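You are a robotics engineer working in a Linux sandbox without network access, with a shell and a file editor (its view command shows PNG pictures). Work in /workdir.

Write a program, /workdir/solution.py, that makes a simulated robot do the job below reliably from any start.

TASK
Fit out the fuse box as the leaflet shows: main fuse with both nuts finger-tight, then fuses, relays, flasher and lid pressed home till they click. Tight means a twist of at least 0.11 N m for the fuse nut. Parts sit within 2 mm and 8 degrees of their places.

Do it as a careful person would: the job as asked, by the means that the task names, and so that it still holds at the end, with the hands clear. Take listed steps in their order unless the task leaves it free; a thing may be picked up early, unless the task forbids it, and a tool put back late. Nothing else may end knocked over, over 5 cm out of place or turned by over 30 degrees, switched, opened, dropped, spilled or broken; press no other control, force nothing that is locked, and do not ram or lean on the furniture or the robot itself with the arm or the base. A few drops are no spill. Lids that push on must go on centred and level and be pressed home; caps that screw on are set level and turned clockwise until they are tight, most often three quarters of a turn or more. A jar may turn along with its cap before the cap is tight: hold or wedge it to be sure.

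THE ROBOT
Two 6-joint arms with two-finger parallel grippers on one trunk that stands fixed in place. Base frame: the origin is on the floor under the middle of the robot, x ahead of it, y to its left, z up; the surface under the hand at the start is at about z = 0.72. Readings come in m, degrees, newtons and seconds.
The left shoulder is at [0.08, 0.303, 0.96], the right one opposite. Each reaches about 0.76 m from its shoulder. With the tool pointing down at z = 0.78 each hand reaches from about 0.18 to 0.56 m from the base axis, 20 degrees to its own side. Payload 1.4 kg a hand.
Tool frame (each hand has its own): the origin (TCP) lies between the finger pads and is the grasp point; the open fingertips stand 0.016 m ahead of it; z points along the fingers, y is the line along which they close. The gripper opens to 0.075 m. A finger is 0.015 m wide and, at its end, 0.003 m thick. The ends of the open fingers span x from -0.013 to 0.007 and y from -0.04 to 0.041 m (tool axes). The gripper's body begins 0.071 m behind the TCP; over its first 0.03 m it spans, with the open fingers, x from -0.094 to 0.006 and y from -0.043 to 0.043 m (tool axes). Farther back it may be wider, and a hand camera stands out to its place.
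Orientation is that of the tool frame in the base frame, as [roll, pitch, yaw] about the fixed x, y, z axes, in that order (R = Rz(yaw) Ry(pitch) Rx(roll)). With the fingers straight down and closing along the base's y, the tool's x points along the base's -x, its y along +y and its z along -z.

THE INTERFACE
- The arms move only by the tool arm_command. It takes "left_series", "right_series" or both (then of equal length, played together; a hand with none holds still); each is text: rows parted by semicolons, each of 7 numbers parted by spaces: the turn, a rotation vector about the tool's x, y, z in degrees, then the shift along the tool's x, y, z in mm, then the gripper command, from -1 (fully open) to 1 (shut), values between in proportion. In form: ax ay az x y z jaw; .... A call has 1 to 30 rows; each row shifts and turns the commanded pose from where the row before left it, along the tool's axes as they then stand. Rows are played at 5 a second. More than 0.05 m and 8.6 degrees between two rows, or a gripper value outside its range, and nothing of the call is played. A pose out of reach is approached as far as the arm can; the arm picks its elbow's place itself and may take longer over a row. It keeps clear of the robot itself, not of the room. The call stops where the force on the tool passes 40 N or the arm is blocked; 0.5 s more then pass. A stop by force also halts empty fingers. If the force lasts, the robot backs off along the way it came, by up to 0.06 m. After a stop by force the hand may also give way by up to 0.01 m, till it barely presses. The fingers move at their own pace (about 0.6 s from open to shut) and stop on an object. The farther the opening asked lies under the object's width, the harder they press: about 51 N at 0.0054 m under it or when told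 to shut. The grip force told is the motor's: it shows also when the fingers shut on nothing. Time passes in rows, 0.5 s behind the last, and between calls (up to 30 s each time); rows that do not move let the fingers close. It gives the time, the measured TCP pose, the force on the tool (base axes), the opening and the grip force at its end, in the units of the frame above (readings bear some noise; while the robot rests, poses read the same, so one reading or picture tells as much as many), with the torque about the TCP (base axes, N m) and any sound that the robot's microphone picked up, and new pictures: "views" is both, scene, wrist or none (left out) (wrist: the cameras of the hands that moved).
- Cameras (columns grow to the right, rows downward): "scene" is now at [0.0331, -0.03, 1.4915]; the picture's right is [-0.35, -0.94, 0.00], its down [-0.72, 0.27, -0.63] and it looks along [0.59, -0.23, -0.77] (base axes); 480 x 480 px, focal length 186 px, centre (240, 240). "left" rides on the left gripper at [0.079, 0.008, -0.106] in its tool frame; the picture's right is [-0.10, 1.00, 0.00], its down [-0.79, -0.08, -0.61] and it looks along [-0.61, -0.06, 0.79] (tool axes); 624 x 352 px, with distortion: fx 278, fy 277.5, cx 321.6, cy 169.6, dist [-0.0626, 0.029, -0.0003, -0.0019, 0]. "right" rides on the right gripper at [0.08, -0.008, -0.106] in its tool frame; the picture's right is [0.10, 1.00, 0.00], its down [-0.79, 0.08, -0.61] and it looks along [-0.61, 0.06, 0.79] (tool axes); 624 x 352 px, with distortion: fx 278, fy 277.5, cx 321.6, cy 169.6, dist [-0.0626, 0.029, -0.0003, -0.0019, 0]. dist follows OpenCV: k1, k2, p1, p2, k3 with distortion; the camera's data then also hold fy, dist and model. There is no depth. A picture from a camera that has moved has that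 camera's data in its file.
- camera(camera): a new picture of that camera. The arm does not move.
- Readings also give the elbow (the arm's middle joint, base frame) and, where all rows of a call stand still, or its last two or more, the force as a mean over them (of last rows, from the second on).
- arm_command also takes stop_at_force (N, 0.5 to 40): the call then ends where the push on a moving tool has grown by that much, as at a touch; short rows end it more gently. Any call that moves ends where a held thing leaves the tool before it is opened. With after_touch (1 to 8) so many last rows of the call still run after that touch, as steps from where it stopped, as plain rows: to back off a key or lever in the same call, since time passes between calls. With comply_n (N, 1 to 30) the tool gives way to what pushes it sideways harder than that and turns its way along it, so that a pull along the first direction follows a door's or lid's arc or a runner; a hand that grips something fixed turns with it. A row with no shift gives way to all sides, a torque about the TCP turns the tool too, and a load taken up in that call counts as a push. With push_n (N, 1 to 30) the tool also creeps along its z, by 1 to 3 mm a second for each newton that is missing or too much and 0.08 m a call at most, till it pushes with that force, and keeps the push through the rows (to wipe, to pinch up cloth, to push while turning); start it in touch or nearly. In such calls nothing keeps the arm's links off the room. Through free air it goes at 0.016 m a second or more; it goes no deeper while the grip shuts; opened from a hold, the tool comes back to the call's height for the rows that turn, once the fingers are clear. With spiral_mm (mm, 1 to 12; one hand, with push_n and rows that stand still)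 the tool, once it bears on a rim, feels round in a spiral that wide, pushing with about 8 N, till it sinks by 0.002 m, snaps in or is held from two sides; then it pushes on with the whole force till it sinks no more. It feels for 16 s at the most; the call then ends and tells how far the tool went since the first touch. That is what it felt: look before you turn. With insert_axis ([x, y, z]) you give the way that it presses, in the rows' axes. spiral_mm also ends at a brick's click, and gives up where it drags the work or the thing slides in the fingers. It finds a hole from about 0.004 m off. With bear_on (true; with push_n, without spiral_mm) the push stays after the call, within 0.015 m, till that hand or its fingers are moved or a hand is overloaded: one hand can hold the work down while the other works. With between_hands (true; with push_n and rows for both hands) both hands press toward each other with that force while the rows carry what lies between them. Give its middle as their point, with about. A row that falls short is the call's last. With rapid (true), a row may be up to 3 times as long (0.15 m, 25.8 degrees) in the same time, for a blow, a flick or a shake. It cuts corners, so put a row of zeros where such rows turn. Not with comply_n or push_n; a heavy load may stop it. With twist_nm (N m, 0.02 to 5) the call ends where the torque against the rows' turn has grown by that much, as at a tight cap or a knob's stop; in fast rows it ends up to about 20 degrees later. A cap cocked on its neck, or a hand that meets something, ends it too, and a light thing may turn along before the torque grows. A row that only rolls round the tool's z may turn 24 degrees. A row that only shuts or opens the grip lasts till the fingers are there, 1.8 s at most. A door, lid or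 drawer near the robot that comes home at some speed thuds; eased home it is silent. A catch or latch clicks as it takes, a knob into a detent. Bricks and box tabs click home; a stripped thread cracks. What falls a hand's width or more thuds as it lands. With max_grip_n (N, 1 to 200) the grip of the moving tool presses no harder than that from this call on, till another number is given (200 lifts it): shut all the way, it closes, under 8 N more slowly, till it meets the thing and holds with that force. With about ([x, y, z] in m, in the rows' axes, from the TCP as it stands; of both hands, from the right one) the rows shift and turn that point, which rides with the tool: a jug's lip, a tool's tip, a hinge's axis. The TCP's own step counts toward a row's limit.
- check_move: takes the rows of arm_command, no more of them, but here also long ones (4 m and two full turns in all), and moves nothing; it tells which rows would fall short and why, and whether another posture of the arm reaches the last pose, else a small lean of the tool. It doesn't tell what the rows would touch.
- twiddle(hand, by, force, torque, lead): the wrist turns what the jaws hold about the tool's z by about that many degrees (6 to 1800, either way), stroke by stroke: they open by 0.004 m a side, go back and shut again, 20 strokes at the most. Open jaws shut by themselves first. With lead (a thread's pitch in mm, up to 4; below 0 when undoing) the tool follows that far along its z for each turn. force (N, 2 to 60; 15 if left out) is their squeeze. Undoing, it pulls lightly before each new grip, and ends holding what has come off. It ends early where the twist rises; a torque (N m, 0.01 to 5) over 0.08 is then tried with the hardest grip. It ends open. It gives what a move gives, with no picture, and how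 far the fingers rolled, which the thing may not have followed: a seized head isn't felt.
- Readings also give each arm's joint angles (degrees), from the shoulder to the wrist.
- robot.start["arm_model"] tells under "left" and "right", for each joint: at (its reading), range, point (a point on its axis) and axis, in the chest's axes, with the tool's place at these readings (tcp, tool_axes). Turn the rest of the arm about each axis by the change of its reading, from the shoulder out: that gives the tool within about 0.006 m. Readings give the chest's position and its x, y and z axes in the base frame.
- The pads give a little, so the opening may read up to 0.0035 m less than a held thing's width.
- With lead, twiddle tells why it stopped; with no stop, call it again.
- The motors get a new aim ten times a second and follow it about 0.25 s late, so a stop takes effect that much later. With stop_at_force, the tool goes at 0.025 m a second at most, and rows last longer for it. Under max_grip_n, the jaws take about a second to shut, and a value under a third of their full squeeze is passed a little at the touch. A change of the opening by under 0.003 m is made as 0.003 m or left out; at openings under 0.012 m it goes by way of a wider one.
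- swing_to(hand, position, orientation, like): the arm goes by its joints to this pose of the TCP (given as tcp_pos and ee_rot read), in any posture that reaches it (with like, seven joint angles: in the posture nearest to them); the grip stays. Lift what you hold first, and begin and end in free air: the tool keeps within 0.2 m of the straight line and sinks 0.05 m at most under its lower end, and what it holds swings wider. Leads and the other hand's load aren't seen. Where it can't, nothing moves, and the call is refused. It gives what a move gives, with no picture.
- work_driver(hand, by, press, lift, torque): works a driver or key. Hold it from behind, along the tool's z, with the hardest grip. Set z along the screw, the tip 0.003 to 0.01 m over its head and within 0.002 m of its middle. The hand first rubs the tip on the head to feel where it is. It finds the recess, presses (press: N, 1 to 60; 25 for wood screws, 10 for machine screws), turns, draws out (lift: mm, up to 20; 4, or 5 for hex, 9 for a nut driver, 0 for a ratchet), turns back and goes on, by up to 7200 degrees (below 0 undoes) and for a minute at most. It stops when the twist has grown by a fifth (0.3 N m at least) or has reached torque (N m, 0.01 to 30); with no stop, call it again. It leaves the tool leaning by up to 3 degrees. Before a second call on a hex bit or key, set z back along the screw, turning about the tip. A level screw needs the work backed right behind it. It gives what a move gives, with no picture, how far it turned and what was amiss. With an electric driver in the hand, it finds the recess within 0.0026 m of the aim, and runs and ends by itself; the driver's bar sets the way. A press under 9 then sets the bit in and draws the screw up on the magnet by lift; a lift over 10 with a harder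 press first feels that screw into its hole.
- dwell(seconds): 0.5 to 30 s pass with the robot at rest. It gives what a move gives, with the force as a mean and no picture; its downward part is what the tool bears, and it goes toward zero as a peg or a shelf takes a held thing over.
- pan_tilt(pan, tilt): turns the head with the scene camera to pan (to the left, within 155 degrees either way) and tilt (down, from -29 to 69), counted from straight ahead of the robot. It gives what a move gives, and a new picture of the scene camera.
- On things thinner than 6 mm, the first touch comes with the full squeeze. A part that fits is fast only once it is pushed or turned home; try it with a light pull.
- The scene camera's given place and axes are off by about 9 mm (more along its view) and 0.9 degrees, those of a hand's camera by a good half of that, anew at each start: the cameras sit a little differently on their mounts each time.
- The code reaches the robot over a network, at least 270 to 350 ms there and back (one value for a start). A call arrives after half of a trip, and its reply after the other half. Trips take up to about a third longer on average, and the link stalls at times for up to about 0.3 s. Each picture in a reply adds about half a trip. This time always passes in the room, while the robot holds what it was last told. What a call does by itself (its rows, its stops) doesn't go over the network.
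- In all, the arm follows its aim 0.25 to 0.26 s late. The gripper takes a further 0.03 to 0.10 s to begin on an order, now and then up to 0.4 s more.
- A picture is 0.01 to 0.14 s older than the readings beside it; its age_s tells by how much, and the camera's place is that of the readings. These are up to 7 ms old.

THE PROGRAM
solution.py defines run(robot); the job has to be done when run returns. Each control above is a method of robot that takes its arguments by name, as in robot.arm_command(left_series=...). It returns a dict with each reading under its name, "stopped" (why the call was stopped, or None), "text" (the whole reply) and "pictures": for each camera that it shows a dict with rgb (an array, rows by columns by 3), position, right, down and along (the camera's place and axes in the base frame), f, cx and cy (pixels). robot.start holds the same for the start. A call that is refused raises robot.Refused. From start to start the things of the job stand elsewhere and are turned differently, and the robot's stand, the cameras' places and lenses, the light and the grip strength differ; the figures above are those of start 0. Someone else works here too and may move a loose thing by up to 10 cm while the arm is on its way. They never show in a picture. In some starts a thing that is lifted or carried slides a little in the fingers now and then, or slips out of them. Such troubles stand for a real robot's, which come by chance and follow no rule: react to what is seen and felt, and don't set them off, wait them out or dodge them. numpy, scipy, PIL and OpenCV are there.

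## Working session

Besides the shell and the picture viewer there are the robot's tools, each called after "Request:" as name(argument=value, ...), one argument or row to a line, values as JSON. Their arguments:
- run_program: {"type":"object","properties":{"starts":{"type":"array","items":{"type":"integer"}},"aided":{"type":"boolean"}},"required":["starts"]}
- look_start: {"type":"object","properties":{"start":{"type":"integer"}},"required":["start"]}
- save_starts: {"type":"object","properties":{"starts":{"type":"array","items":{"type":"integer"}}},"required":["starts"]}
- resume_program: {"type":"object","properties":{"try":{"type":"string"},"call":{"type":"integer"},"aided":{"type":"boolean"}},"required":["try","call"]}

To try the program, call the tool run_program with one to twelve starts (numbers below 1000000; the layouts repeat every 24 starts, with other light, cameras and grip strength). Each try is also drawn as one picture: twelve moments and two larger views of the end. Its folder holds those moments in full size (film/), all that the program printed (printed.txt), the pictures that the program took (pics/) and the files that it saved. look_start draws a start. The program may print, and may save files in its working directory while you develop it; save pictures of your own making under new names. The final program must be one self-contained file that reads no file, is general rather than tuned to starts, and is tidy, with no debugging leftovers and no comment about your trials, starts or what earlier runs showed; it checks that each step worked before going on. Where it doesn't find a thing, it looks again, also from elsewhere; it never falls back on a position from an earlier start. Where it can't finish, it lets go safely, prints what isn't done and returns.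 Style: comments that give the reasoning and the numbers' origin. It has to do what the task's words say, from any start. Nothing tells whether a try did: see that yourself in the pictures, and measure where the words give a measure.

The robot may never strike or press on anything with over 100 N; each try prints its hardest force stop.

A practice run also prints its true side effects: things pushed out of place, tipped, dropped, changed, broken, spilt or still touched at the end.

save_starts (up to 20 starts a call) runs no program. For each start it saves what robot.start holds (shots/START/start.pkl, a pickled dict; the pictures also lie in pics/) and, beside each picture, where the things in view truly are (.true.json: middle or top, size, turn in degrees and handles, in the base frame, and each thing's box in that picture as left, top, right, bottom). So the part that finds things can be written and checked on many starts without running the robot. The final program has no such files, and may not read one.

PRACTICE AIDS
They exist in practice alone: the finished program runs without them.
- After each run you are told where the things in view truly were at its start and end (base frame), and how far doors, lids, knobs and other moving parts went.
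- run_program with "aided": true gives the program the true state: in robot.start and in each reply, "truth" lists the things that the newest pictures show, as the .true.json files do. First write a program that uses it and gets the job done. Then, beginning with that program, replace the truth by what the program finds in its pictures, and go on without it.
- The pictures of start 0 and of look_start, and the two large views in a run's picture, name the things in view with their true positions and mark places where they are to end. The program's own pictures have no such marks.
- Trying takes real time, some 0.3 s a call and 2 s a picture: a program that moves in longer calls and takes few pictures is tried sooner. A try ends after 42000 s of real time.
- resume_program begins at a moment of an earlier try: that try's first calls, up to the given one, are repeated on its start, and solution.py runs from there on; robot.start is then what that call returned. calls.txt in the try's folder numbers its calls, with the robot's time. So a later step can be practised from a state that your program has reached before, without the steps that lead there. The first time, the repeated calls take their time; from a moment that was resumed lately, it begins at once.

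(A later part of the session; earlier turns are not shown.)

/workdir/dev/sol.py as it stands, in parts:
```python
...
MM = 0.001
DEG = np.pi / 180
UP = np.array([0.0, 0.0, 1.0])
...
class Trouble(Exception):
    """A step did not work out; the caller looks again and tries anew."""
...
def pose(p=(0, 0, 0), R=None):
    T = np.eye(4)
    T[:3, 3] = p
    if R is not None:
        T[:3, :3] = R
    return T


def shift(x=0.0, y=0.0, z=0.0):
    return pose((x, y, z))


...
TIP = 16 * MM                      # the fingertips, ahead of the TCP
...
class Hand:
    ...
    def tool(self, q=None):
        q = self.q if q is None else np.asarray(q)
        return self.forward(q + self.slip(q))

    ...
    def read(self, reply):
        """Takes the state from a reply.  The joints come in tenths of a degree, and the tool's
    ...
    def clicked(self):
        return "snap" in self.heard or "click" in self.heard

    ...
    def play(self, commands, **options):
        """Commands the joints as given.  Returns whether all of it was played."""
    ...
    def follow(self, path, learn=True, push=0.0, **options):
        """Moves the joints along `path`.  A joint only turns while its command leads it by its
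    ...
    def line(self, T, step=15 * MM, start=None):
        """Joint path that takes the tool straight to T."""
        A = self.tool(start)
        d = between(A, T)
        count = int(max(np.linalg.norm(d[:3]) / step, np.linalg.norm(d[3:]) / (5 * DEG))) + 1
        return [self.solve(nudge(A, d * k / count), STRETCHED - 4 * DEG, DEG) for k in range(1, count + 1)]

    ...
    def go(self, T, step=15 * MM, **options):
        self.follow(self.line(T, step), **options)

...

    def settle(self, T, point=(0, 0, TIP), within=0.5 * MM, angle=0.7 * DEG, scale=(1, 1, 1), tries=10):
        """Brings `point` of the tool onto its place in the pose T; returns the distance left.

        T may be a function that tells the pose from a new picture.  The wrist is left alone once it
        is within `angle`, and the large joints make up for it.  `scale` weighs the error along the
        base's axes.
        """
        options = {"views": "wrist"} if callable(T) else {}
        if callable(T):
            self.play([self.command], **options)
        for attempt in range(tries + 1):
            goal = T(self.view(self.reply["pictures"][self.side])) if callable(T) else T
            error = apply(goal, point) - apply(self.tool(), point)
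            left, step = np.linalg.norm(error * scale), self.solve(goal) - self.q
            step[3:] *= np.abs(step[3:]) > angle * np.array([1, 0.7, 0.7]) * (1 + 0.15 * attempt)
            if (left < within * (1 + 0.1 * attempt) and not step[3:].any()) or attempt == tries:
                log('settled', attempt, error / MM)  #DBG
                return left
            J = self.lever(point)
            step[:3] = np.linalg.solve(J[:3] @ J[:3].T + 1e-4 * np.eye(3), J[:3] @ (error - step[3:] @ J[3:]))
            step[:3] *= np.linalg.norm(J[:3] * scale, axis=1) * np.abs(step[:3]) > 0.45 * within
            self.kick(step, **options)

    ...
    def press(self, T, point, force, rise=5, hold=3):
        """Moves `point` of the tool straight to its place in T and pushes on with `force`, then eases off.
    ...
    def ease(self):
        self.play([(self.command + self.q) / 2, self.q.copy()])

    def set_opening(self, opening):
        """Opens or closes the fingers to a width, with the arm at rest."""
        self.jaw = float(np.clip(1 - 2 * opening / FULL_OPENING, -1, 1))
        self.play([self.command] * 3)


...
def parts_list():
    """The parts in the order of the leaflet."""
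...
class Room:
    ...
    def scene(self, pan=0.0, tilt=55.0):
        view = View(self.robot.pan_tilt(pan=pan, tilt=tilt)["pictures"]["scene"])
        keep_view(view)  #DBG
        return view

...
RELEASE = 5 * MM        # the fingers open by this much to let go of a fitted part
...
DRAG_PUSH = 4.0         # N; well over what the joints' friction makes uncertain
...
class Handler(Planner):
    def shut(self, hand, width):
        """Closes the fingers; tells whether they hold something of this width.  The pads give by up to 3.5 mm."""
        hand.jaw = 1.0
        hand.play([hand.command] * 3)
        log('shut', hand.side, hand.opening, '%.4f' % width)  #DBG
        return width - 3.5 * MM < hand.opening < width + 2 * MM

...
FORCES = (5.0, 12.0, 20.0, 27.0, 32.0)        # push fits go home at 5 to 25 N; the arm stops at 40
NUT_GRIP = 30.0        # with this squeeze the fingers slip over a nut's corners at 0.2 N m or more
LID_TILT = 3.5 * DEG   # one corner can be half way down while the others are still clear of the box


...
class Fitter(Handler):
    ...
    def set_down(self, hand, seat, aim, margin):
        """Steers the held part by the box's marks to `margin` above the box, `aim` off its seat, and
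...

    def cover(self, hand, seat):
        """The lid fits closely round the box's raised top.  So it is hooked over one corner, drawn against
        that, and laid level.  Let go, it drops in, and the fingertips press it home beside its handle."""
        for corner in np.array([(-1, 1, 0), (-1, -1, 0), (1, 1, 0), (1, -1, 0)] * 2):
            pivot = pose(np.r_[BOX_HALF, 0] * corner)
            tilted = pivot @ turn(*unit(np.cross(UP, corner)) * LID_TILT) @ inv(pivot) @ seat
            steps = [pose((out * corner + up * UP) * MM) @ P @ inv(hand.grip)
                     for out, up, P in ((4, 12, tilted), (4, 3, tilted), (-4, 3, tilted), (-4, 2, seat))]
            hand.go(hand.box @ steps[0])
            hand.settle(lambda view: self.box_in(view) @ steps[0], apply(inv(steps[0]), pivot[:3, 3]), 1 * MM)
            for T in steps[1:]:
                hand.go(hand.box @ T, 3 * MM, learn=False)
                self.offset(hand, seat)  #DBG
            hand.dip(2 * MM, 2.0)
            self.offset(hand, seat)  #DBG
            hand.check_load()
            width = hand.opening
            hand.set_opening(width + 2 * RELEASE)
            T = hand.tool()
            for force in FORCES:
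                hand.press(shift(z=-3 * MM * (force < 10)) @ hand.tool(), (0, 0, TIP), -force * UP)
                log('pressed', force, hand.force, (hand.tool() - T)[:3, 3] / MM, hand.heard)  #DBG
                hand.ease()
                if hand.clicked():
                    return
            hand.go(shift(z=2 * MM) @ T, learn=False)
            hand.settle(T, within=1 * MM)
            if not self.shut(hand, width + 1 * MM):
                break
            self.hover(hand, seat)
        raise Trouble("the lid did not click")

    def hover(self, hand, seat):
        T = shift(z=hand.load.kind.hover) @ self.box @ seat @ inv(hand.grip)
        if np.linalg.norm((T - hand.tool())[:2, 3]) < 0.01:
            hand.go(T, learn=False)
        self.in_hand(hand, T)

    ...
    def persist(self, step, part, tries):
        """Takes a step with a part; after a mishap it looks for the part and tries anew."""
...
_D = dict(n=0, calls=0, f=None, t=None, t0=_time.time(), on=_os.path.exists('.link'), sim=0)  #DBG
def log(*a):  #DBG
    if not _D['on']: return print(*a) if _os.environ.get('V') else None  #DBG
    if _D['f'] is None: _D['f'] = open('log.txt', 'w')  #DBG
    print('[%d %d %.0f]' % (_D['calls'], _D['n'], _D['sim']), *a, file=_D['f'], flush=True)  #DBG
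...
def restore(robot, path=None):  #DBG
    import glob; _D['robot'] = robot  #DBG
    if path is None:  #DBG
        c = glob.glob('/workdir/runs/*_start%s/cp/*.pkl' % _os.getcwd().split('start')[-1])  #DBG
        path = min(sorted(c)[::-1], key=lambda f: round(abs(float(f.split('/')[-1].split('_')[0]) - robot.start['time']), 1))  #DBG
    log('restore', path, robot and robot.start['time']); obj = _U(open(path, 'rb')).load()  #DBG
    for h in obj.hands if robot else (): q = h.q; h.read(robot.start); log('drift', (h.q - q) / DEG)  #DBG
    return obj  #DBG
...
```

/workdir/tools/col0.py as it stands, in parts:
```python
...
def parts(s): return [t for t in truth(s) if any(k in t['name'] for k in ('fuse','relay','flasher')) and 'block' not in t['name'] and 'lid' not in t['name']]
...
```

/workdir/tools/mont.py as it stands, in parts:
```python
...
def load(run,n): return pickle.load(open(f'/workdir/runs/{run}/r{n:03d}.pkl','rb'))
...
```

```bash
cd /workdir && cat > tools/rec.py <<'E'
import pickle,numpy as np,sys
R=pickle.load(open('runs/%s/rec.pkl'%sys.argv[1],'rb')); D=np.pi/180; K=np.array([80,80,80,10,10,10.])
f=lambda a:' '.join('%5.2f'%x for x in (a/D)[:4])
print('tag | final cmd-q0 | peak-q0 | moved | cmd-q | implied')
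for d in R[int(sys.argv[2]):int(sys.argv[3])]:
    c=d['c']-d['q0']
    print(d['tag'][-2:],len(c),f(c[-1]),'|',f(c[-2]),'|',f(d['q']-d['q0']),'|',f(d['c'][-1]-d['q']),'|',f(-d['Jt']@d['F']/K))
E
python3 tools/rec.py 037_start12 1 22;  python3 tools/rec.py 037_start12 0 100 | grep -E "^(ep|st)" | head -12
```

```text
tag | final cmd-q0 | peak-q0 | moved | cmd-q | implied
e0 2 -0.03 -0.12  0.00  0.00 | -0.72 -2.06  0.00  0.00 | -0.04 -0.02 -0.01 -0.01 |  0.01 -0.10  0.01  0.01 |  0.03 -0.21 -0.19 -0.84
e0 2  0.00 -0.09  0.00  0.00 |  0.00 -2.05  0.00  0.00 |  0.10  0.01  0.59 -0.11 | -0.10 -0.10 -0.59  0.11 | -0.08  0.41  0.56  3.58
e0 4 -0.12 -0.15 -0.43  0.00 | -1.01 -2.35 -2.38  0.00 | -0.07 -0.51  0.01 -0.28 | -0.05  0.36 -0.44  0.28 | -0.20  0.00  0.21  1.98
e0 2 -0.06  0.23 -0.12  0.00 | -0.86  2.99 -2.79  0.00 | -0.02  0.05  0.56 -0.32 | -0.04  0.18 -0.68  0.32 | -0.14  0.34  0.49  3.16
e0 4 -0.04  0.65 -1.67  1.13 | -0.85  2.86 -4.27  2.15 |  0.01  0.43 -0.49  0.09 | -0.05  0.22 -1.18  1.04 |  0.08  0.34  0.53  3.66
e0 4 -0.05 -0.40  0.11  0.00 | -0.91 -1.69  1.82  0.00 | -0.09 -0.18  1.21 -0.09 |  0.05 -0.22 -1.10  0.09 | -0.17  0.30  0.41  2.58
e1 4 -0.02  0.25 -1.99  0.95 | -0.79  3.37 -4.59  2.28 |  0.04  0.78 -2.99  0.84 | -0.07 -0.52  1.00  0.11 | -0.04  0.02  0.28  2.71
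e1 4 -0.03 -0.66  1.09  0.00 | -0.89 -2.06  1.75  0.00 |  0.05 -0.00  0.88 -0.04 | -0.09 -0.66  0.21  0.04 |  0.32  0.37  0.61  4.36
e1 4 -0.09 -0.67  0.27  0.00 | -1.16 -2.37  1.88  0.00 | -0.06 -0.01 -0.01  0.00 | -0.03 -0.66  0.28 -0.00 | -0.04  0.39  0.50  3.05
e1 4 -0.02 -0.65  0.27  0.00 | -0.97 -2.65  2.15  0.00 |  0.00 -0.86  1.02  0.20 | -0.03  0.21 -0.75 -0.20 |  0.00 -0.28 -0.35 -2.05
e1 4 -0.04  0.37 -1.01  0.00 | -1.07  2.17 -3.31  0.00 | -0.03  0.09  0.09 -0.22 | -0.01  0.28 -1.10  0.22 |  0.19 -0.00  0.28  2.79
e1 4  0.00  0.17 -0.83  0.00 |  0.00  2.70 -3.43  0.00 |  0.13  0.03  0.43 -0.38 | -0.13  0.14 -1.26  0.38 |  0.32  0.86  1.00  5.75
e2 4  0.04  1.54 -3.37  1.11 |  0.85  3.61 -5.97  2.49 |  0.08  0.98 -3.62  1.09 | -0.04  0.55  0.24  0.01 | -0.55 -0.75 -1.00 -6.56
e2 4  0.03  0.44  0.21  0.00 |  0.76  2.79  1.34  0.00 | -0.03  0.99 -0.32  0.18 |  0.06 -0.56  0.53 -0.18 | -0.28 -0.21 -0.50 -4.14
e2 4  0.05 -0.47  0.31  0.00 |  0.90 -2.37  2.21  0.00 |  0.03 -0.29  0.52  0.02 |  0.02 -0.18 -0.20 -0.02 | -0.31 -0.15 -0.16 -0.95
e2 2  0.00 -0.15 -0.22  0.00 |  0.00 -2.71 -3.43  0.00 | -0.07  0.00 -2.29  0.52 |  0.07 -0.16  2.06 -0.52 | -0.04  0.16  0.20  1.30
e2 4  0.11  0.06  1.43  0.00 |  1.11  2.46  2.20  0.00 |  0.16  0.39  0.80  0.20 | -0.05 -0.33  0.63 -0.20 | -0.02  0.22  0.18  0.82
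e2 2 -0.07 -0.17  0.34  0.00 | -1.15 -2.90  2.41  0.00 |  0.00 -0.02  1.38 -0.21 | -0.07 -0.14 -1.04  0.21 |  0.13  0.27  0.52  3.98
e3 4 -0.22 -3.25  4.68 -2.52 | -1.72 -5.54  5.15 -3.61 | -0.35 -3.16  4.44 -2.48 |  0.14 -0.09  0.24 -0.04 |  0.18  0.02  0.31  2.84
e3 2  0.07  0.24  0.00  0.00 |  0.92  2.73  0.00  0.00 | -0.05  0.01  0.90 -0.21 |  0.12  0.23 -0.90  0.21 | -0.19 -0.23 -0.16 -0.58
e3 4  0.11  0.13 -0.66  0.00 |  1.18  2.59 -2.54  0.00 |  0.25  0.06  0.28 -0.19 | -0.14  0.06 -0.94  0.19 | -0.01  0.01  0.26  2.35
ep 5  0.00  3.00  0.00  0.00 |  0.00  3.00  0.00  0.00 |  0.03  0.67  0.58 -0.12 | -0.03  2.33 -0.58  0.12 |  0.02  0.47  0.30  0.70
st 3  0.00  0.00  0.00  0.00 |  0.00  0.00  0.00  0.00 |  0.05 -0.08  0.01 -0.00 | -0.05  0.08 -0.01  0.00 |  0.04  0.20  0.11  0.20
ep 5  0.00 -3.00  0.00  0.00 |  0.00 -3.00  0.00  0.00 |  0.09 -0.61  0.49 -0.10 | -0.09 -2.39 -0.49  0.10 |  0.14 -0.19  0.12  1.98
st 3  0.00  0.00  0.00  0.00 |  0.00  0.00  0.00  0.00 |  0.08  0.11  0.83 -0.06 | -0.08 -0.11 -0.83  0.06 |  0.23  0.34  0.69  4.87
ep 5  0.00  0.00  3.00  0.00 |  0.00  0.00  3.00  0.00 |  0.16  0.11  4.79 -0.63 | -0.16 -0.11 -1.79  0.63 |  0.18  0.35  0.61  3.88
st 3  0.00  0.00  0.00  0.00 |  0.00  0.00  0.00  0.00 |  0.02  0.03  0.01  0.09 | -0.02 -0.03 -0.01 -0.09 |  0.32  0.21  0.37  2.37
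ep 5  0.00  0.00 -3.00  0.00 |  0.00  0.00 -3.00  0.00 | -0.04 -0.10 -1.89  0.00 |  0.04  0.10 -1.11 -0.00 | -0.07 -0.26 -0.41 -2.70
st 3  0.00  0.00  0.00  0.00 |  0.00  0.00  0.00  0.00 | -0.02  0.06 -0.01  0.01 |  0.02 -0.06  0.01 -0.01 |  0.03  0.11  0.13  0.71
ep 5  0.00  0.00  0.00  3.00 |  0.00  0.00  0.00  3.00 | -0.06 -0.03  0.00  2.33 |  0.06  0.03 -0.00  0.67 | -0.17 -0.12 -0.21 -1.47
st 3  0.00  0.00  0.00  0.00 |  0.00  0.00  0.00  0.00 | -0.01  0.00 -0.01 -0.02 |  0.01 -0.00  0.01  0.02 | -0.01 -0.08 -0.08 -0.32
ep 5  0.00  0.00  0.00 -3.00 |  0.00  0.00  0.00 -3.00 |  0.09  0.02  0.01 -2.50 | -0.09 -0.02 -0.01 -0.50 |  0.08  0.02  0.08  0.56
st 3  0.00  0.00  0.00  0.00 |  0.00  0.00  0.00  0.00 |  0.01 -0.01 -0.00  0.00 | -0.01  0.01  0.00 -0.00 |  0.03 -0.19 -0.19 -0.92
```

```bash
cd /workdir && python3 tools/rec.py 037_start12 54 100 | cut -d'|' -f1-3; python3 - <<'E'
import pickle
R=pickle.load(open('/workdir/runs/037_start12/rec.pkl','rb'))
import collections
print(collections.Counter(l[:200] for d in R for l in d['text'].splitlines() if not l.startswith(('left_','right_','time','chest','head'))).most_common(6))
E
```

```text
tag | final cmd-q0 | peak-q0 
e1 2  0.00  0.06 -0.29  0.00 |  0.00  2.41 -2.86  0.00 |  0.01  0.04 -0.29  0.10 
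e2 4  0.18 -0.14  0.85 -0.97 |  1.43 -2.98  0.96 -2.15 |  0.52 -0.05  0.18 -0.91 
e2 4 -0.35 -0.08  0.62  0.00 | -0.89 -2.88  1.03  0.00 | -0.23  0.00  0.02 -0.07 
e2 4 -0.12 -0.10  0.65  0.00 | -1.19 -3.04  1.36  0.00 | -0.17 -0.01  0.58 -0.01 
e2 2  0.05 -0.11  0.12  0.00 |  0.64 -3.16  1.34  0.00 | -0.02 -0.05  0.12 -0.00 
e2 2  0.07 -0.07  0.00  0.00 |  0.77 -3.07  0.00  0.00 | -0.02  0.07 -0.13  0.08 
e2 2  0.09 -0.10  0.05  0.00 |  0.92 -3.33  1.10  0.00 |  0.02 -0.03  0.10 -0.08 
e3 4  0.07 -1.05  1.15  0.00 |  0.93 -3.90  1.84  0.00 |  0.09 -1.88  0.93 -0.07 
e3 4 -0.03  0.78  0.36  0.00 | -0.86  2.82  1.16  0.00 |  0.04  1.39  0.37  0.06 
e3 4 -0.07 -0.61 -0.05  0.00 | -1.04 -3.17 -2.04  0.00 | -0.05 -0.67 -0.47 -0.09 
e3 4 -0.03  0.06  0.46  0.00 | -0.93  2.15  1.25  0.00 | -0.05 -0.03  1.08 -0.01 
e3 4  0.02  0.04 -0.55  0.00 |  0.75  2.18 -1.80  0.00 | -0.00 -0.07  0.12 -0.09 
e3 4  0.03  0.07 -0.57  0.00 |  0.80  2.39 -2.12  0.00 | -0.02  0.07 -0.12 -0.01 
e4 4  0.11  0.10 -0.48  0.00 |  1.12  2.47 -2.25  0.00 |  0.03 -0.01 -0.71 -0.01 
e4 2  0.08  0.14  0.18  0.00 |  1.09  2.73  1.29  0.00 |  0.08  0.29 -0.13  0.08 
e4 2  0.00 -0.11  0.23  0.00 |  0.00 -3.11  1.78  0.00 | -0.00 -0.05  0.45 -0.06 
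e4 2  0.00 -0.11 -0.13  0.00 |  0.00 -3.17 -2.30  0.00 | -0.09 -0.04  0.08 -0.01 
e4 2  0.09 -0.08 -0.19  0.00 |  1.12 -3.13 -2.71  0.00 |  0.13 -0.28 -0.68  0.12 
e4 2 -0.04  0.27  0.34  0.00 | -0.96  3.02  1.92  0.00 |  0.06  0.33  0.62 -0.09 
e5 4 -0.11  0.32 -0.99  0.00 | -1.28  3.14 -2.37  0.00 | -0.22  0.18 -0.79  0.12 
e5 4  0.12  0.24 -0.38  0.00 |  1.17  2.99 -1.86  0.00 |  0.21  0.50 -1.22  0.07 
e5 4 -0.09 -0.21  0.70  0.00 | -1.09 -3.37  1.01  0.00 |  0.03 -0.12  0.28 -0.11 
e5 4 -0.11 -0.14  0.54  0.00 | -1.30 -3.23  1.06  0.00 | -0.09 -0.07  0.83 -0.08 
e5 2 -0.03 -0.13 -0.16  0.00 | -1.03 -3.27 -1.91  0.00 |  0.00 -0.21  0.07 -0.02 
e5 2 -0.04  0.08 -0.20  0.00 | -1.10  2.18 -2.29  0.00 | -0.10  0.08 -0.11  0.09 
ep 5  0.00  3.00  0.00  0.00 |  0.00  3.00  0.00  0.00 | -0.03  1.09  0.39  0.10 
st 3  0.00  0.00  0.00  0.00 |  0.00  0.00  0.00  0.00 | -0.02 -0.17  0.23 -0.19 
ep 5  0.00 -3.00  0.00  0.00 |  0.00 -3.00  0.00  0.00 | -0.01 -1.49  0.51 -0.19 
st 3  0.00  0.00  0.00  0.00 |  0.00  0.00  0.00  0.00 |  0.00  0.13 -0.07  0.11 
ep 5  0.00  0.00  3.00  0.00 |  0.00  0.00  3.00  0.00 |  0.00 -0.04  2.46 -0.01 
st 3  0.00  0.00  0.00  0.00 |  0.00  0.00  0.00  0.00 |  0.05 -0.00 -0.01 -0.01 
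ep 5  0.00  0.00 -3.00  0.00 |  0.00  0.00 -3.00  0.00 |  0.09  0.11 -1.67  0.12 
st 3  0.00  0.00  0.00  0.00 |  0.00  0.00  0.00  0.00 |  0.01 -0.02  0.09 -0.00 
ep 5  0.00  0.00  0.00  3.00 |  0.00  0.00  0.00  3.00 | -0.01  0.01 -0.01  1.88 
st 3  0.00  0.00  0.00  0.00 |  0.00  0.00  0.00  0.00 |  0.01  0.00 -0.00 -0.00 
ep 5  0.00  0.00  0.00 -3.00 |  0.00  0.00  0.00 -3.00 | -0.01  0.01  0.01 -1.19 
st 3  0.00  0.00  0.00  0.00 |  0.00  0.00  0.00  0.00 | -0.04 -0.00  0.01  0.00 
[("right joints allow a turn about the tool's z of: [180.0, -60.0]", 43), ("right joints allow a turn about the tool's z of: [10.0, -60.0]", 25), ("right joints allow a turn about the tool's z of: [20.0, -60.0]", 18), ("right joints allow a turn about the tool's z of: [30.0, -60.0]", 3), ("right joints allow a turn about the tool's z of: [0.0, -60.0]", 1), ("right joints allow a turn about the tool's z of: [170.0, -60.0]", 1)]
```

```bash
cd /workdir && cat > tools/lid.py <<'E'
import re,sys
for run in sys.argv[1:]:
    L=open('/workdir/runs/%s/log.txt'%run).read().split('PICK lid')[-1].splitlines(); print('==',run,L[0][:60]); o=''
    for l in L:
        l=re.sub(r' +',' ',l.split('] ',1)[-1]).replace('[ ','[').replace(' ]',']'); n=[float(x) for x in re.findall(r'-?\d+\.\d*(?:e[-+]\d+)?',l)]
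        if l.startswith('held'): o+='\nheld %.1f:'%n[1]; k=0
        if l.startswith('at'):
            k+=1
            if k!=3: o+=' (%.1f %.1f %.1f|%.1f %.1f %.1f|%.0f)'%(*n[:6],n[8])
        if l.startswith('pressed'): o+=' %.0fN:%.1f'%(n[3],n[6])+('*' if 'heard' in l else '')
    print(o[1:])
E
python3 tools/lid.py 036_start{18,19,11,23,10}
```

```text
== 036_start18  left [0. 0. 1.] [-1.  0.  0.] 0 0 0.0115 0.0305
held -0.0: (-0.9 1.0 10.8|-2.9 -2.8 -0.1|-2) (1.1 -0.3 8.3|-2.0 -2.0 -0.0|-2) (0.4 -0.0 0.1|1.0 0.7 -0.2|1) 3N:-7.2 6N:-8.2 15N:-9.7 23N:-11.4*
== 036_start19  right [0. 0. 1.] [0. 1. 0.] 20 0 0.0115 0.0660
held -0.5: (-4.4 3.5 11.1|-2.4 -2.5 0.1|-1) (-1.1 0.8 11.0|-2.3 -2.2 0.7|-2) (-1.8 0.2 2.1|0.3 0.5 0.5|0) 7N:-6.2 12N:-7.4 18N:-10.7*
== 036_start11  left [0. 0. 1.] [0. 1. 0.] 20 0 0.0115 0.0660
held -0.9: (-4.0 1.3 11.8|-2.5 -2.4 -0.1|-1) (-0.3 -0.3 8.3|-2.1 -1.7 0.1|-1) (3.3 -1.6 5.3|0.1 0.4 0.3|-0) 5N:-7.8 8N:-9.1 18N:-12.1 24N:-15.1 28N:-20.5
held 1.9: (-3.4 -3.4 6.0|2.4 -2.4 0.2|-1) (-2.7 -0.9 5.5|2.0 -1.3 0.0|-1) (4.7 -0.6 6.3|-0.3 -0.3 0.1|1) 5N:-9.6 11N:-10.5 17N:-13.4 23N:-16.4 27N:-21.5
held 0.5: (4.0 2.2 11.1|-2.4 2.2 -0.2|-1) (1.2 -0.4 11.0|-2.3 1.7 0.2|0) (-1.0 -2.6 7.4|-0.2 -0.5 0.1|-1) 4N:-9.7 7N:-11.2 17N:-13.8 23N:-17.2 27N:-23.2
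held 1.0: (3.2 -4.5 9.8|2.4 2.5 -0.1|-0) (-2.1 -0.8 9.9|2.1 2.0 -0.1|-2) (-4.5 -0.1 8.2|-0.5 -0.2 -0.2|-1) 3N:-10.9 9N:-12.7 15N:-18.9*
== 036_start23  left [0. 0. 1.] [1. 0. 0.] 30 0 0.0115 0.0305
held 0.4: (-2.3 3.0 17.9|-2.5 -2.4 0.4|1) (-2.5 3.2 14.3|-1.3 -1.3 0.2|0) (4.3 -14.7 8.2|-0.9 -1.0 -0.6|0) 5N:-6.7 8N:-8.2 18N:-11.9 24N:-17.0 27N:-20.4
held -0.2: (-3.4 2.5 15.0|2.2 -3.4 -0.7|-1) (3.0 1.5 11.6|2.0 -2.4 -0.3|-1) (-1.0 -1.6 8.3|0.7 -3.8 0.8|3) 6N:-7.0 8N:-8.2 16N:-10.8 24N:-14.3 28N:-20.0
held 0.7: (0.5 3.2 8.9|-2.1 3.3 0.3|-1) (-1.7 1.0 5.7|-1.7 2.1 0.4|-1) (1.1 1.6 3.3|-0.2 0.3 0.3|-1) 5N:-10.1 9N:-11.1 17N:-13.7 24N:-17.7*
== 036_start10  left [0. 0. 1.] [ 0. -1.  0.] 30 0 0.0115 0.0660
held 0.2: (-3.0 5.7 11.3|-2.4 -2.5 0.4|-1) (-1.5 1.4 5.1|-1.9 -1.3 0.1|-1) (1.0 -0.5 5.7|0.1 0.8 0.1|-1) 4N:-10.8 11N:-13.7 18N:-18.5 24N:-20.9 27N:-27.4
held 1.6: (-4.0 -4.1 9.8|2.6 -2.6 0.3|-2) (-4.1 -3.5 6.4|1.8 -1.4 -0.1|-0) (4.5 -0.1 7.3|-0.4 -0.5 -0.3|-0) 4N:-14.1 8N:-16.2 19N:-21.1 24N:-23.6 27N:-30.2
held 2.2: (6.1 2.6 9.2|-2.7 2.3 -0.0|3) (-0.7 2.1 11.0|-2.2 2.2 0.7|-1) (1.5 -0.9 6.1|-0.1 -0.1 0.2|3) 4N:-14.6 12N:-16.9 18N:-21.3 24N:-24.6 26N:-30.2
held -0.2: (5.9 -5.9 10.4|2.2 2.2 -0.1|-1) (-0.6 -0.5 10.5|1.8 1.9 0.0|0) (1.3 -0.6 9.4|-0.4 -0.8 -0.1|-1) 3N:-16.6 8N:-19.5 17N:-22.5 24N:-26.6 26N:-32.6
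```

```bash
cd /workdir && cat > dev/e14.py <<'E'

def fresh(robot, name='found'):
    import glob
    s = int(_os.getcwd().split('start')[-1]); r = restore(robot, sorted(glob.glob('/workdir/runs/*_start%d/cp/*_%s.pkl' % (s, name)))[-1])
    for h in r.hands: h.command = h.q.copy()
    for p, n in zip(r.parts, parts_list()): p.seat = n.seat
    return s, r
E
cat > dev/e15.py <<'E'

def run(robot):
    s, r = fresh(robot); _D['limit'] = 9 * 60
    off = r.offset
    def offset(h, seat):
        o = off(h, seat); tr(h); return o
    r.offset = offset
    try:
        r.persist(r.fit, r.parts[17], 2)
    except _Stop: print('time')
def tr(h):
    h.play([h.command], views='wrist')
    log('truth', [(t.get('middle'), t.get('turn'), t.get('size')) for t in h.reply['truth'] if 'lid' in t['name']])
E
python3 - <<'E'
import json,glob
d=json.load(open(glob.glob('/workdir/shots/0/pics/*scene.true.json')[0])); d=d if isinstance(d,list) else d.get('things',d)
print([t for t in d if 'lid' in str(t)][:1])
E
tools/ed dev/e14.py dev/e15.py <<'E'
cut('s9','    def cover(','    def hover(','''    def cover(self, hand, seat):
        """The lid fits closely round the box's raised top.  So it is set down a little toward one corner
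        and let go; the fingertips slide it from there until it drops in, and press it home."""
        for corner in np.array([(-1, 1, 0), (-1, -1, 0), (1, 1, 0), (1, -1, 0)] * 2):
            self.set_down(hand, seat, 2 * MM * corner, 3 * MM)
            width, T = hand.opening, hand.tool()
            hand.set_opening(width + 2 * RELEASE)
            tr(hand)  #DBG
            hand.press(shift(z=-5 * MM) @ T, (0, 0, TIP), -DRAG_PUSH * UP)
            log('pressed', 0.0, hand.force, (hand.tool() - T)[:3, 3] / MM, hand.heard); tr(hand)  #DBG
            hand.follow(hand.line(pose(self.box[:3, :3] @ corner * -8 * MM) @ hand.tool(), 1.5 * MM), learn=False, push=DRAG_PUSH)
            log('pressed', 1.0, hand.force, (hand.tool() - T)[:3, 3] / MM, hand.heard); tr(hand)  #DBG
            for force in FORCES[1:]:
                hand.press(hand.tool(), (0, 0, TIP), -force * UP)
                log('pressed', force, hand.force, (hand.tool() - T)[:3, 3] / MM, hand.heard)  #DBG
                hand.ease()
                tr(hand)  #DBG
                if hand.clicked():
                    return
            hand.go(shift(z=2 * MM) @ T, learn=False)
            hand.settle(shift(z=-2 * MM) @ T, within=1 * MM)
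            if not self.shut(hand, width + 1 * MM):
                break
            self.hover(hand, seat)
        raise Trouble("the lid did not click")

''')
sub('s9','''LID_TILT = 3.5 * DEG   # one corner can be half way down while the others are still clear of the box
''','')
sub('s2','scale=(1, 1, 1), tries=10):','scale=(1, 1, 1), tries=20):','(left < within * (1 + 0.1 * attempt) and','(left < within * 1.08 ** attempt and')
E
```

```text
[{'name': 'fuse box lid', 'centre': [0.673, 0.062, 0.749], 'size': [0.197, 0.142, 0.059], 'yaw': -178.0, 'tilt': 0, 'foot_top_z': [0.72, 0.779], 'box': [163, 230, 200, 271]}]
```

```bash
cd /workdir && sed -i "s/\[(t.get('middle'), t.get('turn'), t.get('size')) for/[(t['centre'], t['yaw'], t['tilt'], t['foot_top_z']) for/" dev/e15.py && tools/build dev/e14.py dev/e15.py
```

```text
(no output)
```

Request:
run_program(
  starts=[10,11,12,19],
  aided=true,
)

```text
start 10: the program crashed; ended at 63 s after 35 calls; force stops 0; side effects: fb lid is still touched; picture: runs/038_start10/film.png
truly, at the start (base frame, m): main fuse middle [0.422, 0.164, 0.726], turned 2.0 degrees; ten amp fuse middle [0.281, -0.294, 0.722], turned -150.0 degrees; fifteen amp fuse middle [0.376, 0.018, 0.722], turned -173.0 degrees; twenty amp fuse middle [0.379, -0.297, 0.722], turned 146.0 degrees; ten amp fuse middle [0.646, -0.134, 0.722], turned -70.0 degrees; thirty amp fuse middle [0.494, -0.154, 0.722], turned 67.0 degrees; fifteen amp fuse middle [0.526, -0.134, 0.73], turned 159.0 degrees; five amp fuse middle [0.403, -0.111, 0.722], turned 71.0 degrees; twenty amp fuse middle [0.292, -0.023, 0.722], turned -80.0 degrees; horn relay middle [0.695, -0.232, 0.734], turned -118.0 degrees; fan relay middle [0.57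, -0.453, 0.734], turned -119.0 degrees; pump relay middle [0.353, -0.169, 0.734], turned 3.0 degrees; flasher unit middle [0.322, -0.213, 0.734], turned 148.0 degrees; cartridge fuse middle [0.611, -0.026, 0.726], turned 17.0 degrees; fuse nut middle [0.585, 0.208, 0.725], turned 173.0 degrees; fuse nut middle [0.608, 0.024, 0.725], turned 49.0 degrees
truly, at the end (base frame, m): main fuse middle [0.422, 0.164, 0.726], turned 2.0 degrees; ten amp fuse middle [0.281, -0.294, 0.722], turned -150.0 degrees; fifteen amp fuse middle [0.376, 0.018, 0.722], turned -173.0 degrees; twenty amp fuse middle [0.379, -0.297, 0.722], turned 146.0 degrees; ten amp fuse middle [0.646, -0.134, 0.722], turned -70.0 degrees; thirty amp fuse middle [0.494, -0.154, 0.722], turned 67.0 degrees; fifteen amp fuse middle [0.526, -0.134, 0.73], turned 159.0 degrees; twenty amp fuse middle [0.292, -0.023, 0.722], turned -80.0 degrees; horn relay middle [0.695, -0.232, 0.734], turned -118.0 degrees; fan relay middle [0.57, -0.453, 0.734], turned -119.0 degrees; pump relay middle [0.353, -0.169, 0.734], turned 3.0 degrees; flasher unit middle [0.322, -0.213, 0.734], turned 148.0 degrees; cartridge fuse middle [0.253, -0.359, 0.726], turned 123.0 degrees; cartridge fuse middle [0.611, -0.026, 0.726], turned 17.0 degrees; fuse nut middle [0.585, 0.208, 0.725], turned 173.0 degrees; fuse nut middle [0.608, 0.024, 0.725], turned 49.0 degrees
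Traceback (most recent call last):
  File "solution.py", line 2451, in run
    r.persist(r.fit, r.parts[17], 2)
    ~~~~~~~~~^^^^^^^^^^^^^^^^^^^^^^^
  File "solution.py", line 2307, in persist
    return step(part)
  File "solution.py", line 2336, in fit
    self.place(self.bring(part))
    ~~~~~~~~~~^^^^^^^^^^^^^^^^^^
  File "solution.py", line 2228, in place
    checkpoint(self, 'above ' + part.name)  #DBG
    ~~~~~~~~~~^^^^^^^^^^^^^^^^^^^^^^^^^^^^
  File "solution.py", line 2418, in checkpoint
    _P(open('cp/%09.1f_%s.pkl' % (_D['sim'], name.replace(' ', '_')), 'wb')).dump(obj)  #DBG
    ~~~~~~~~~~~~~~~~~~~~~~~~~~~~~~~~~~~~~~~~~~~~~~~~~~~~~~~~~~~~~~~~~~~~~~~~~~~~~^^^^^
AttributeError: Can't get local object 'run.<locals>.offset'

start 11: the program crashed; ended at 41 s after 21 calls; force stops 0; side effects: fb lid is still touched; picture: runs/038_start11/film.png
truly, at the start (base frame, m): main fuse middle [0.376, 0.184, 0.726], turned -157.0 degrees; ten amp fuse middle [0.458, 0.093, 0.722], turned 142.0 degrees; fifteen amp fuse middle [0.439, 0.027, 0.722], turned 178.0 degrees; ten amp fuse middle [0.427, 0.125, 0.722], turned 43.0 degrees; thirty amp fuse middle [0.718, 0.154, 0.722], turned -165.0 degrees; fifteen amp fuse middle [0.654, -0.008, 0.722], turned 143.0 degrees; five amp fuse middle [0.333, 0.04, 0.722], turned 114.0 degrees; twenty amp fuse middle [0.41, 0.038, 0.722], turned -163.0 degrees; horn relay middle [0.565, -0.04, 0.737], turned -83.0 degrees; fan relay middle [0.53, 0.22, 0.737], turned 97.0 degrees; pump relay middle [0.633, -0.349, 0.734], turned -17.0 degrees; flasher unit middle [0.358, -0.16, 0.734], turned 94.0 degrees; cartridge fuse middle [0.5, -0.332, 0.726], turned 111.0 degrees; cartridge fuse middle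 [0.437, -0.024, 0.726], turned -107.0 degrees; fuse nut middle [0.548, 0.31, 0.725], turned 115.0 degrees; fuse nut middle [0.393, 0.059, 0.725], turned -14.0 degrees
truly, at the end (base frame, m): main fuse middle [0.376, 0.184, 0.726], turned -157.0 degrees; ten amp fuse middle [0.458, 0.093, 0.722], turned 142.0 degrees; fifteen amp fuse middle [0.439, 0.027, 0.722], turned 178.0 degrees; twenty amp fuse middle [0.761, -0.171, 0.722], turned 153.0 degrees; ten amp fuse middle [0.427, 0.125, 0.722], turned 43.0 degrees; fifteen amp fuse middle [0.654, -0.008, 0.722], turned 143.0 degrees; five amp fuse middle [0.333, 0.04, 0.722], turned 114.0 degrees; twenty amp fuse middle [0.41, 0.038, 0.722], turned -163.0 degrees; horn relay middle [0.565, -0.04, 0.737], turned -83.0 degrees; fan relay middle [0.53, 0.22, 0.737], turned 97.0 degrees; pump relay middle [0.633, -0.349, 0.734], turned -17.0 degrees; flasher unit middle [0.358, -0.16, 0.734], turned 94.0 degrees; cartridge fuse middle [0.5, -0.332, 0.726], turned 111.0 degrees; fuse nut middle [0.548, 0.31, 0.725], turned 115.0 degrees; fuse nut middle [0.393, 0.059, 0.725], turned -14.0 degrees; fuse box lid middle [0.54, 0.091, 0.816], turned -83.0 degrees
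Traceback (most recent call last):
  File "solution.py", line 2451, in run
    r.persist(r.fit, r.parts[17], 2)
    ~~~~~~~~~^^^^^^^^^^^^^^^^^^^^^^^
  File "solution.py", line 2307, in persist
    return step(part)
  File "solution.py", line 2336, in fit
    self.place(self.bring(part))
    ~~~~~~~~~~^^^^^^^^^^^^^^^^^^
  File "solution.py", line 2228, in place
    checkpoint(self, 'above ' + part.name)  #DBG
    ~~~~~~~~~~^^^^^^^^^^^^^^^^^^^^^^^^^^^^
  File "solution.py", line 2418, in checkpoint
    _P(open('cp/%09.1f_%s.pkl' % (_D['sim'], name.replace(' ', '_')), 'wb')).dump(obj)  #DBG
    ~~~~~~~~~~~~~~~~~~~~~~~~~~~~~~~~~~~~~~~~~~~~~~~~~~~~~~~~~~~~~~~~~~~~~~~~~~~~~^^^^^
AttributeError: Can't get local object 'run.<locals>.offset'

start 12: the program crashed; ended at 109 s after 55 calls; force stops 0; side effects: fb lid is still touched; picture: runs/038_start12/film.png
truly, at the start (base frame, m): main fuse middle [0.539, 0.206, 0.726], turned 22.0 degrees; ten amp fuse middle [0.317, -0.158, 0.722], turned 65.0 degrees; fifteen amp fuse middle [0.675, -0.315, 0.722], turned -158.0 degrees; twenty amp fuse middle [0.48, 0.077, 0.722], turned 140.0 degrees; ten amp fuse middle [0.479, 0.032, 0.722], turned 174.0 degrees; thirty amp fuse middle [0.404, 0.074, 0.722], turned -160.0 degrees; five amp fuse middle [0.344, -0.219, 0.722], turned 79.0 degrees; twenty amp fuse middle [0.392, -0.404, 0.722], turned 65.0 degrees; horn relay middle [0.42, -0.037, 0.734], turned 60.0 degrees; fan relay middle [0.763, -0.31, 0.734], turned -35.0 degrees; pump relay middle [0.736, 0.055, 0.734], turned 80.0 degrees; flasher unit middle [0.34, -0.289, 0.734], turned -89.0 degrees; cartridge fuse middle [0.398, -0.288, 0.726], turned 83.0 degrees; cartridge fuse middle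 [0.752, -0.226, 0.726], turned -178.0 degrees; fuse nut middle [0.459, -0.073, 0.725], turned -160.0 degrees; fuse nut middle [0.578, 0.315, 0.725], turned -161.0 degrees
truly, at the end (base frame, m): main fuse middle [0.539, 0.206, 0.726], turned 22.0 degrees; ten amp fuse middle [0.317, -0.158, 0.722], turned 65.0 degrees; fifteen amp fuse middle [0.675, -0.315, 0.722], turned -158.0 degrees; thirty amp fuse middle [0.404, 0.074, 0.722], turned -160.0 degrees; fifteen amp fuse middle [0.69, -0.41, 0.722], turned -9.0 degrees; five amp fuse middle [0.344, -0.219, 0.722], turned 79.0 degrees; twenty amp fuse middle [0.392, -0.404, 0.722], turned 65.0 degrees; horn relay middle [0.42, -0.037, 0.734], turned 60.0 degrees; fan relay middle [0.763, -0.31, 0.734], turned -35.0 degrees; pump relay middle [0.736, 0.055, 0.734], turned 80.0 degrees; flasher unit middle [0.34, -0.289, 0.734], turned -89.0 degrees; cartridge fuse middle [0.398, -0.288, 0.726], turned 83.0 degrees; cartridge fuse middle [0.752, -0.226, 0.726], turned -178.0 degrees; fuse nut middle [0.578, 0.315, 0.725], turned -161.0 degrees; fuse box lid middle [0.594, -0.036, 0.811], turned -105.0 degrees; fuse block middle [0.542, -0.285, 0.728], turned -105.0 degrees
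Traceback (most recent call last):
  File "solution.py", line 2451, in run
    r.persist(r.fit, r.parts[17], 2)
    ~~~~~~~~~^^^^^^^^^^^^^^^^^^^^^^^
  File "solution.py", line 2307, in persist
    return step(part)
  File "solution.py", line 2336, in fit
    self.place(self.bring(part))
    ~~~~~~~~~~^^^^^^^^^^^^^^^^^^
  File "solution.py", line 2228, in place
    checkpoint(self, 'above ' + part.name)  #DBG
    ~~~~~~~~~~^^^^^^^^^^^^^^^^^^^^^^^^^^^^
  File "solution.py", line 2418, in checkpoint
    _P(open('cp/%09.1f_%s.pkl' % (_D['sim'], name.replace(' ', '_')), 'wb')).dump(obj)  #DBG
    ~~~~~~~~~~~~~~~~~~~~~~~~~~~~~~~~~~~~~~~~~~~~~~~~~~~~~~~~~~~~~~~~~~~~~~~~~~~~~^^^^^
AttributeError: Can't get local object 'run.<locals>.offset'

start 19: the program crashed; ended at 87 s after 49 calls; force stops 0; side effects: fb lid is still touched; picture: runs/038_start19/film.png
truly, at the start (base frame, m): main fuse middle [0.439, 0.184, 0.726], turned -123.0 degrees; ten amp fuse middle [0.355, -0.168, 0.722], turned 13.0 degrees; fifteen amp fuse middle [0.645, -0.278, 0.722], turned -122.0 degrees; twenty amp fuse middle [0.47, -0.179, 0.73], turned -10.0 degrees; ten amp fuse middle [0.375, -0.099, 0.722], turned -147.0 degrees; thirty amp fuse middle [0.408, -0.182, 0.722], turned 172.0 degrees; fifteen amp fuse middle [0.427, -0.134, 0.722], turned -130.0 degrees; five amp fuse middle [0.3, -0.295, 0.722], turned 164.0 degrees; twenty amp fuse middle [0.643, -0.188, 0.722], turned 89.0 degrees; horn relay middle [0.652, -0.402, 0.734], turned 152.0 degrees; fan relay middle [0.4, -0.015, 0.734], turned 173.0 degrees; pump relay middle [0.374, -0.383, 0.734], turned 45.0 degrees; flasher unit middle [0.272, -0.126, 0.734], turned 119.0 degrees; cartridge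 fuse middle [0.506, -0.476, 0.726], turned 95.0 degrees; cartridge fuse middle [0.656, -0.137, 0.726], turned 35.0 degrees; fuse nut middle [0.678, -0.001, 0.725], turned -171.0 degrees
truly, at the end (base frame, m): main fuse middle [0.439, 0.184, 0.726], turned -123.0 degrees; fifteen amp fuse middle [0.645, -0.278, 0.722], turned -122.0 degrees; five amp fuse middle [0.3, -0.295, 0.722], turned 164.0 degrees; twenty amp fuse middle [0.643, -0.188, 0.722], turned 89.0 degrees; horn relay middle [0.652, -0.402, 0.734], turned 152.0 degrees; fan relay middle [0.4, -0.015, 0.734], turned 173.0 degrees; flasher unit middle [0.272, -0.126, 0.734], turned 119.0 degrees; fuse nut middle [0.678, -0.001, 0.725], turned -171.0 degrees; fuse box lid middle [0.528, -0.079, 0.81], turned 78.0 degrees; fuse block middle [0.492, -0.327, 0.728], turned -100.0 degrees; fuse box leaflet middle [0.814, -0.034, 0.853], turned -98.0 degrees
Traceback (most recent call last):
  File "solution.py", line 2451, in run
    r.persist(r.fit, r.parts[17], 2)
    ~~~~~~~~~^^^^^^^^^^^^^^^^^^^^^^^
  File "solution.py", line 2307, in persist
    return step(part)
  File "solution.py", line 2336, in fit
    self.place(self.bring(part))
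    ~~~~~~~~~~^^^^^^^^^^^^^^^^^^
  File "solution.py", line 2228, in place
    checkpoint(self, 'above ' + part.name)  #DBG
    ~~~~~~~~~~^^^^^^^^^^^^^^^^^^^^^^^^^^^^
  File "solution.py", line 2418, in checkpoint
    _P(open('cp/%09.1f_%s.pkl' % (_D['sim'], name.replace(' ', '_')), 'wb')).dump(obj)  #DBG
    ~~~~~~~~~~~~~~~~~~~~~~~~~~~~~~~~~~~~~~~~~~~~~~~~~~~~~~~~~~~~~~~~~~~~~~~~~~~~~^^^^^
AttributeError: Can't get local object 'run.<locals>.offset'
```

```bash
cd /workdir && python3 - <<'E'
s=open('dev/e15.py').read()
s=s.replace('''    off = r.offset
    def offset(h, seat):
        o = off(h, seat); tr(h); return o
    r.offset = offset
''','''    off = Fitter.offset
    def offset(self, h, seat):
        o = off(self, h, seat); tr(h); return o
    Fitter.offset = offset
''').replace("print('time')\n","print('time')\n    robot.pan_tilt(pan=150, tilt=-25)\n")
open('dev/e15.py','w').write(s)
E
tools/build dev/e14.py dev/e15.py
```

```text
(no output)
```

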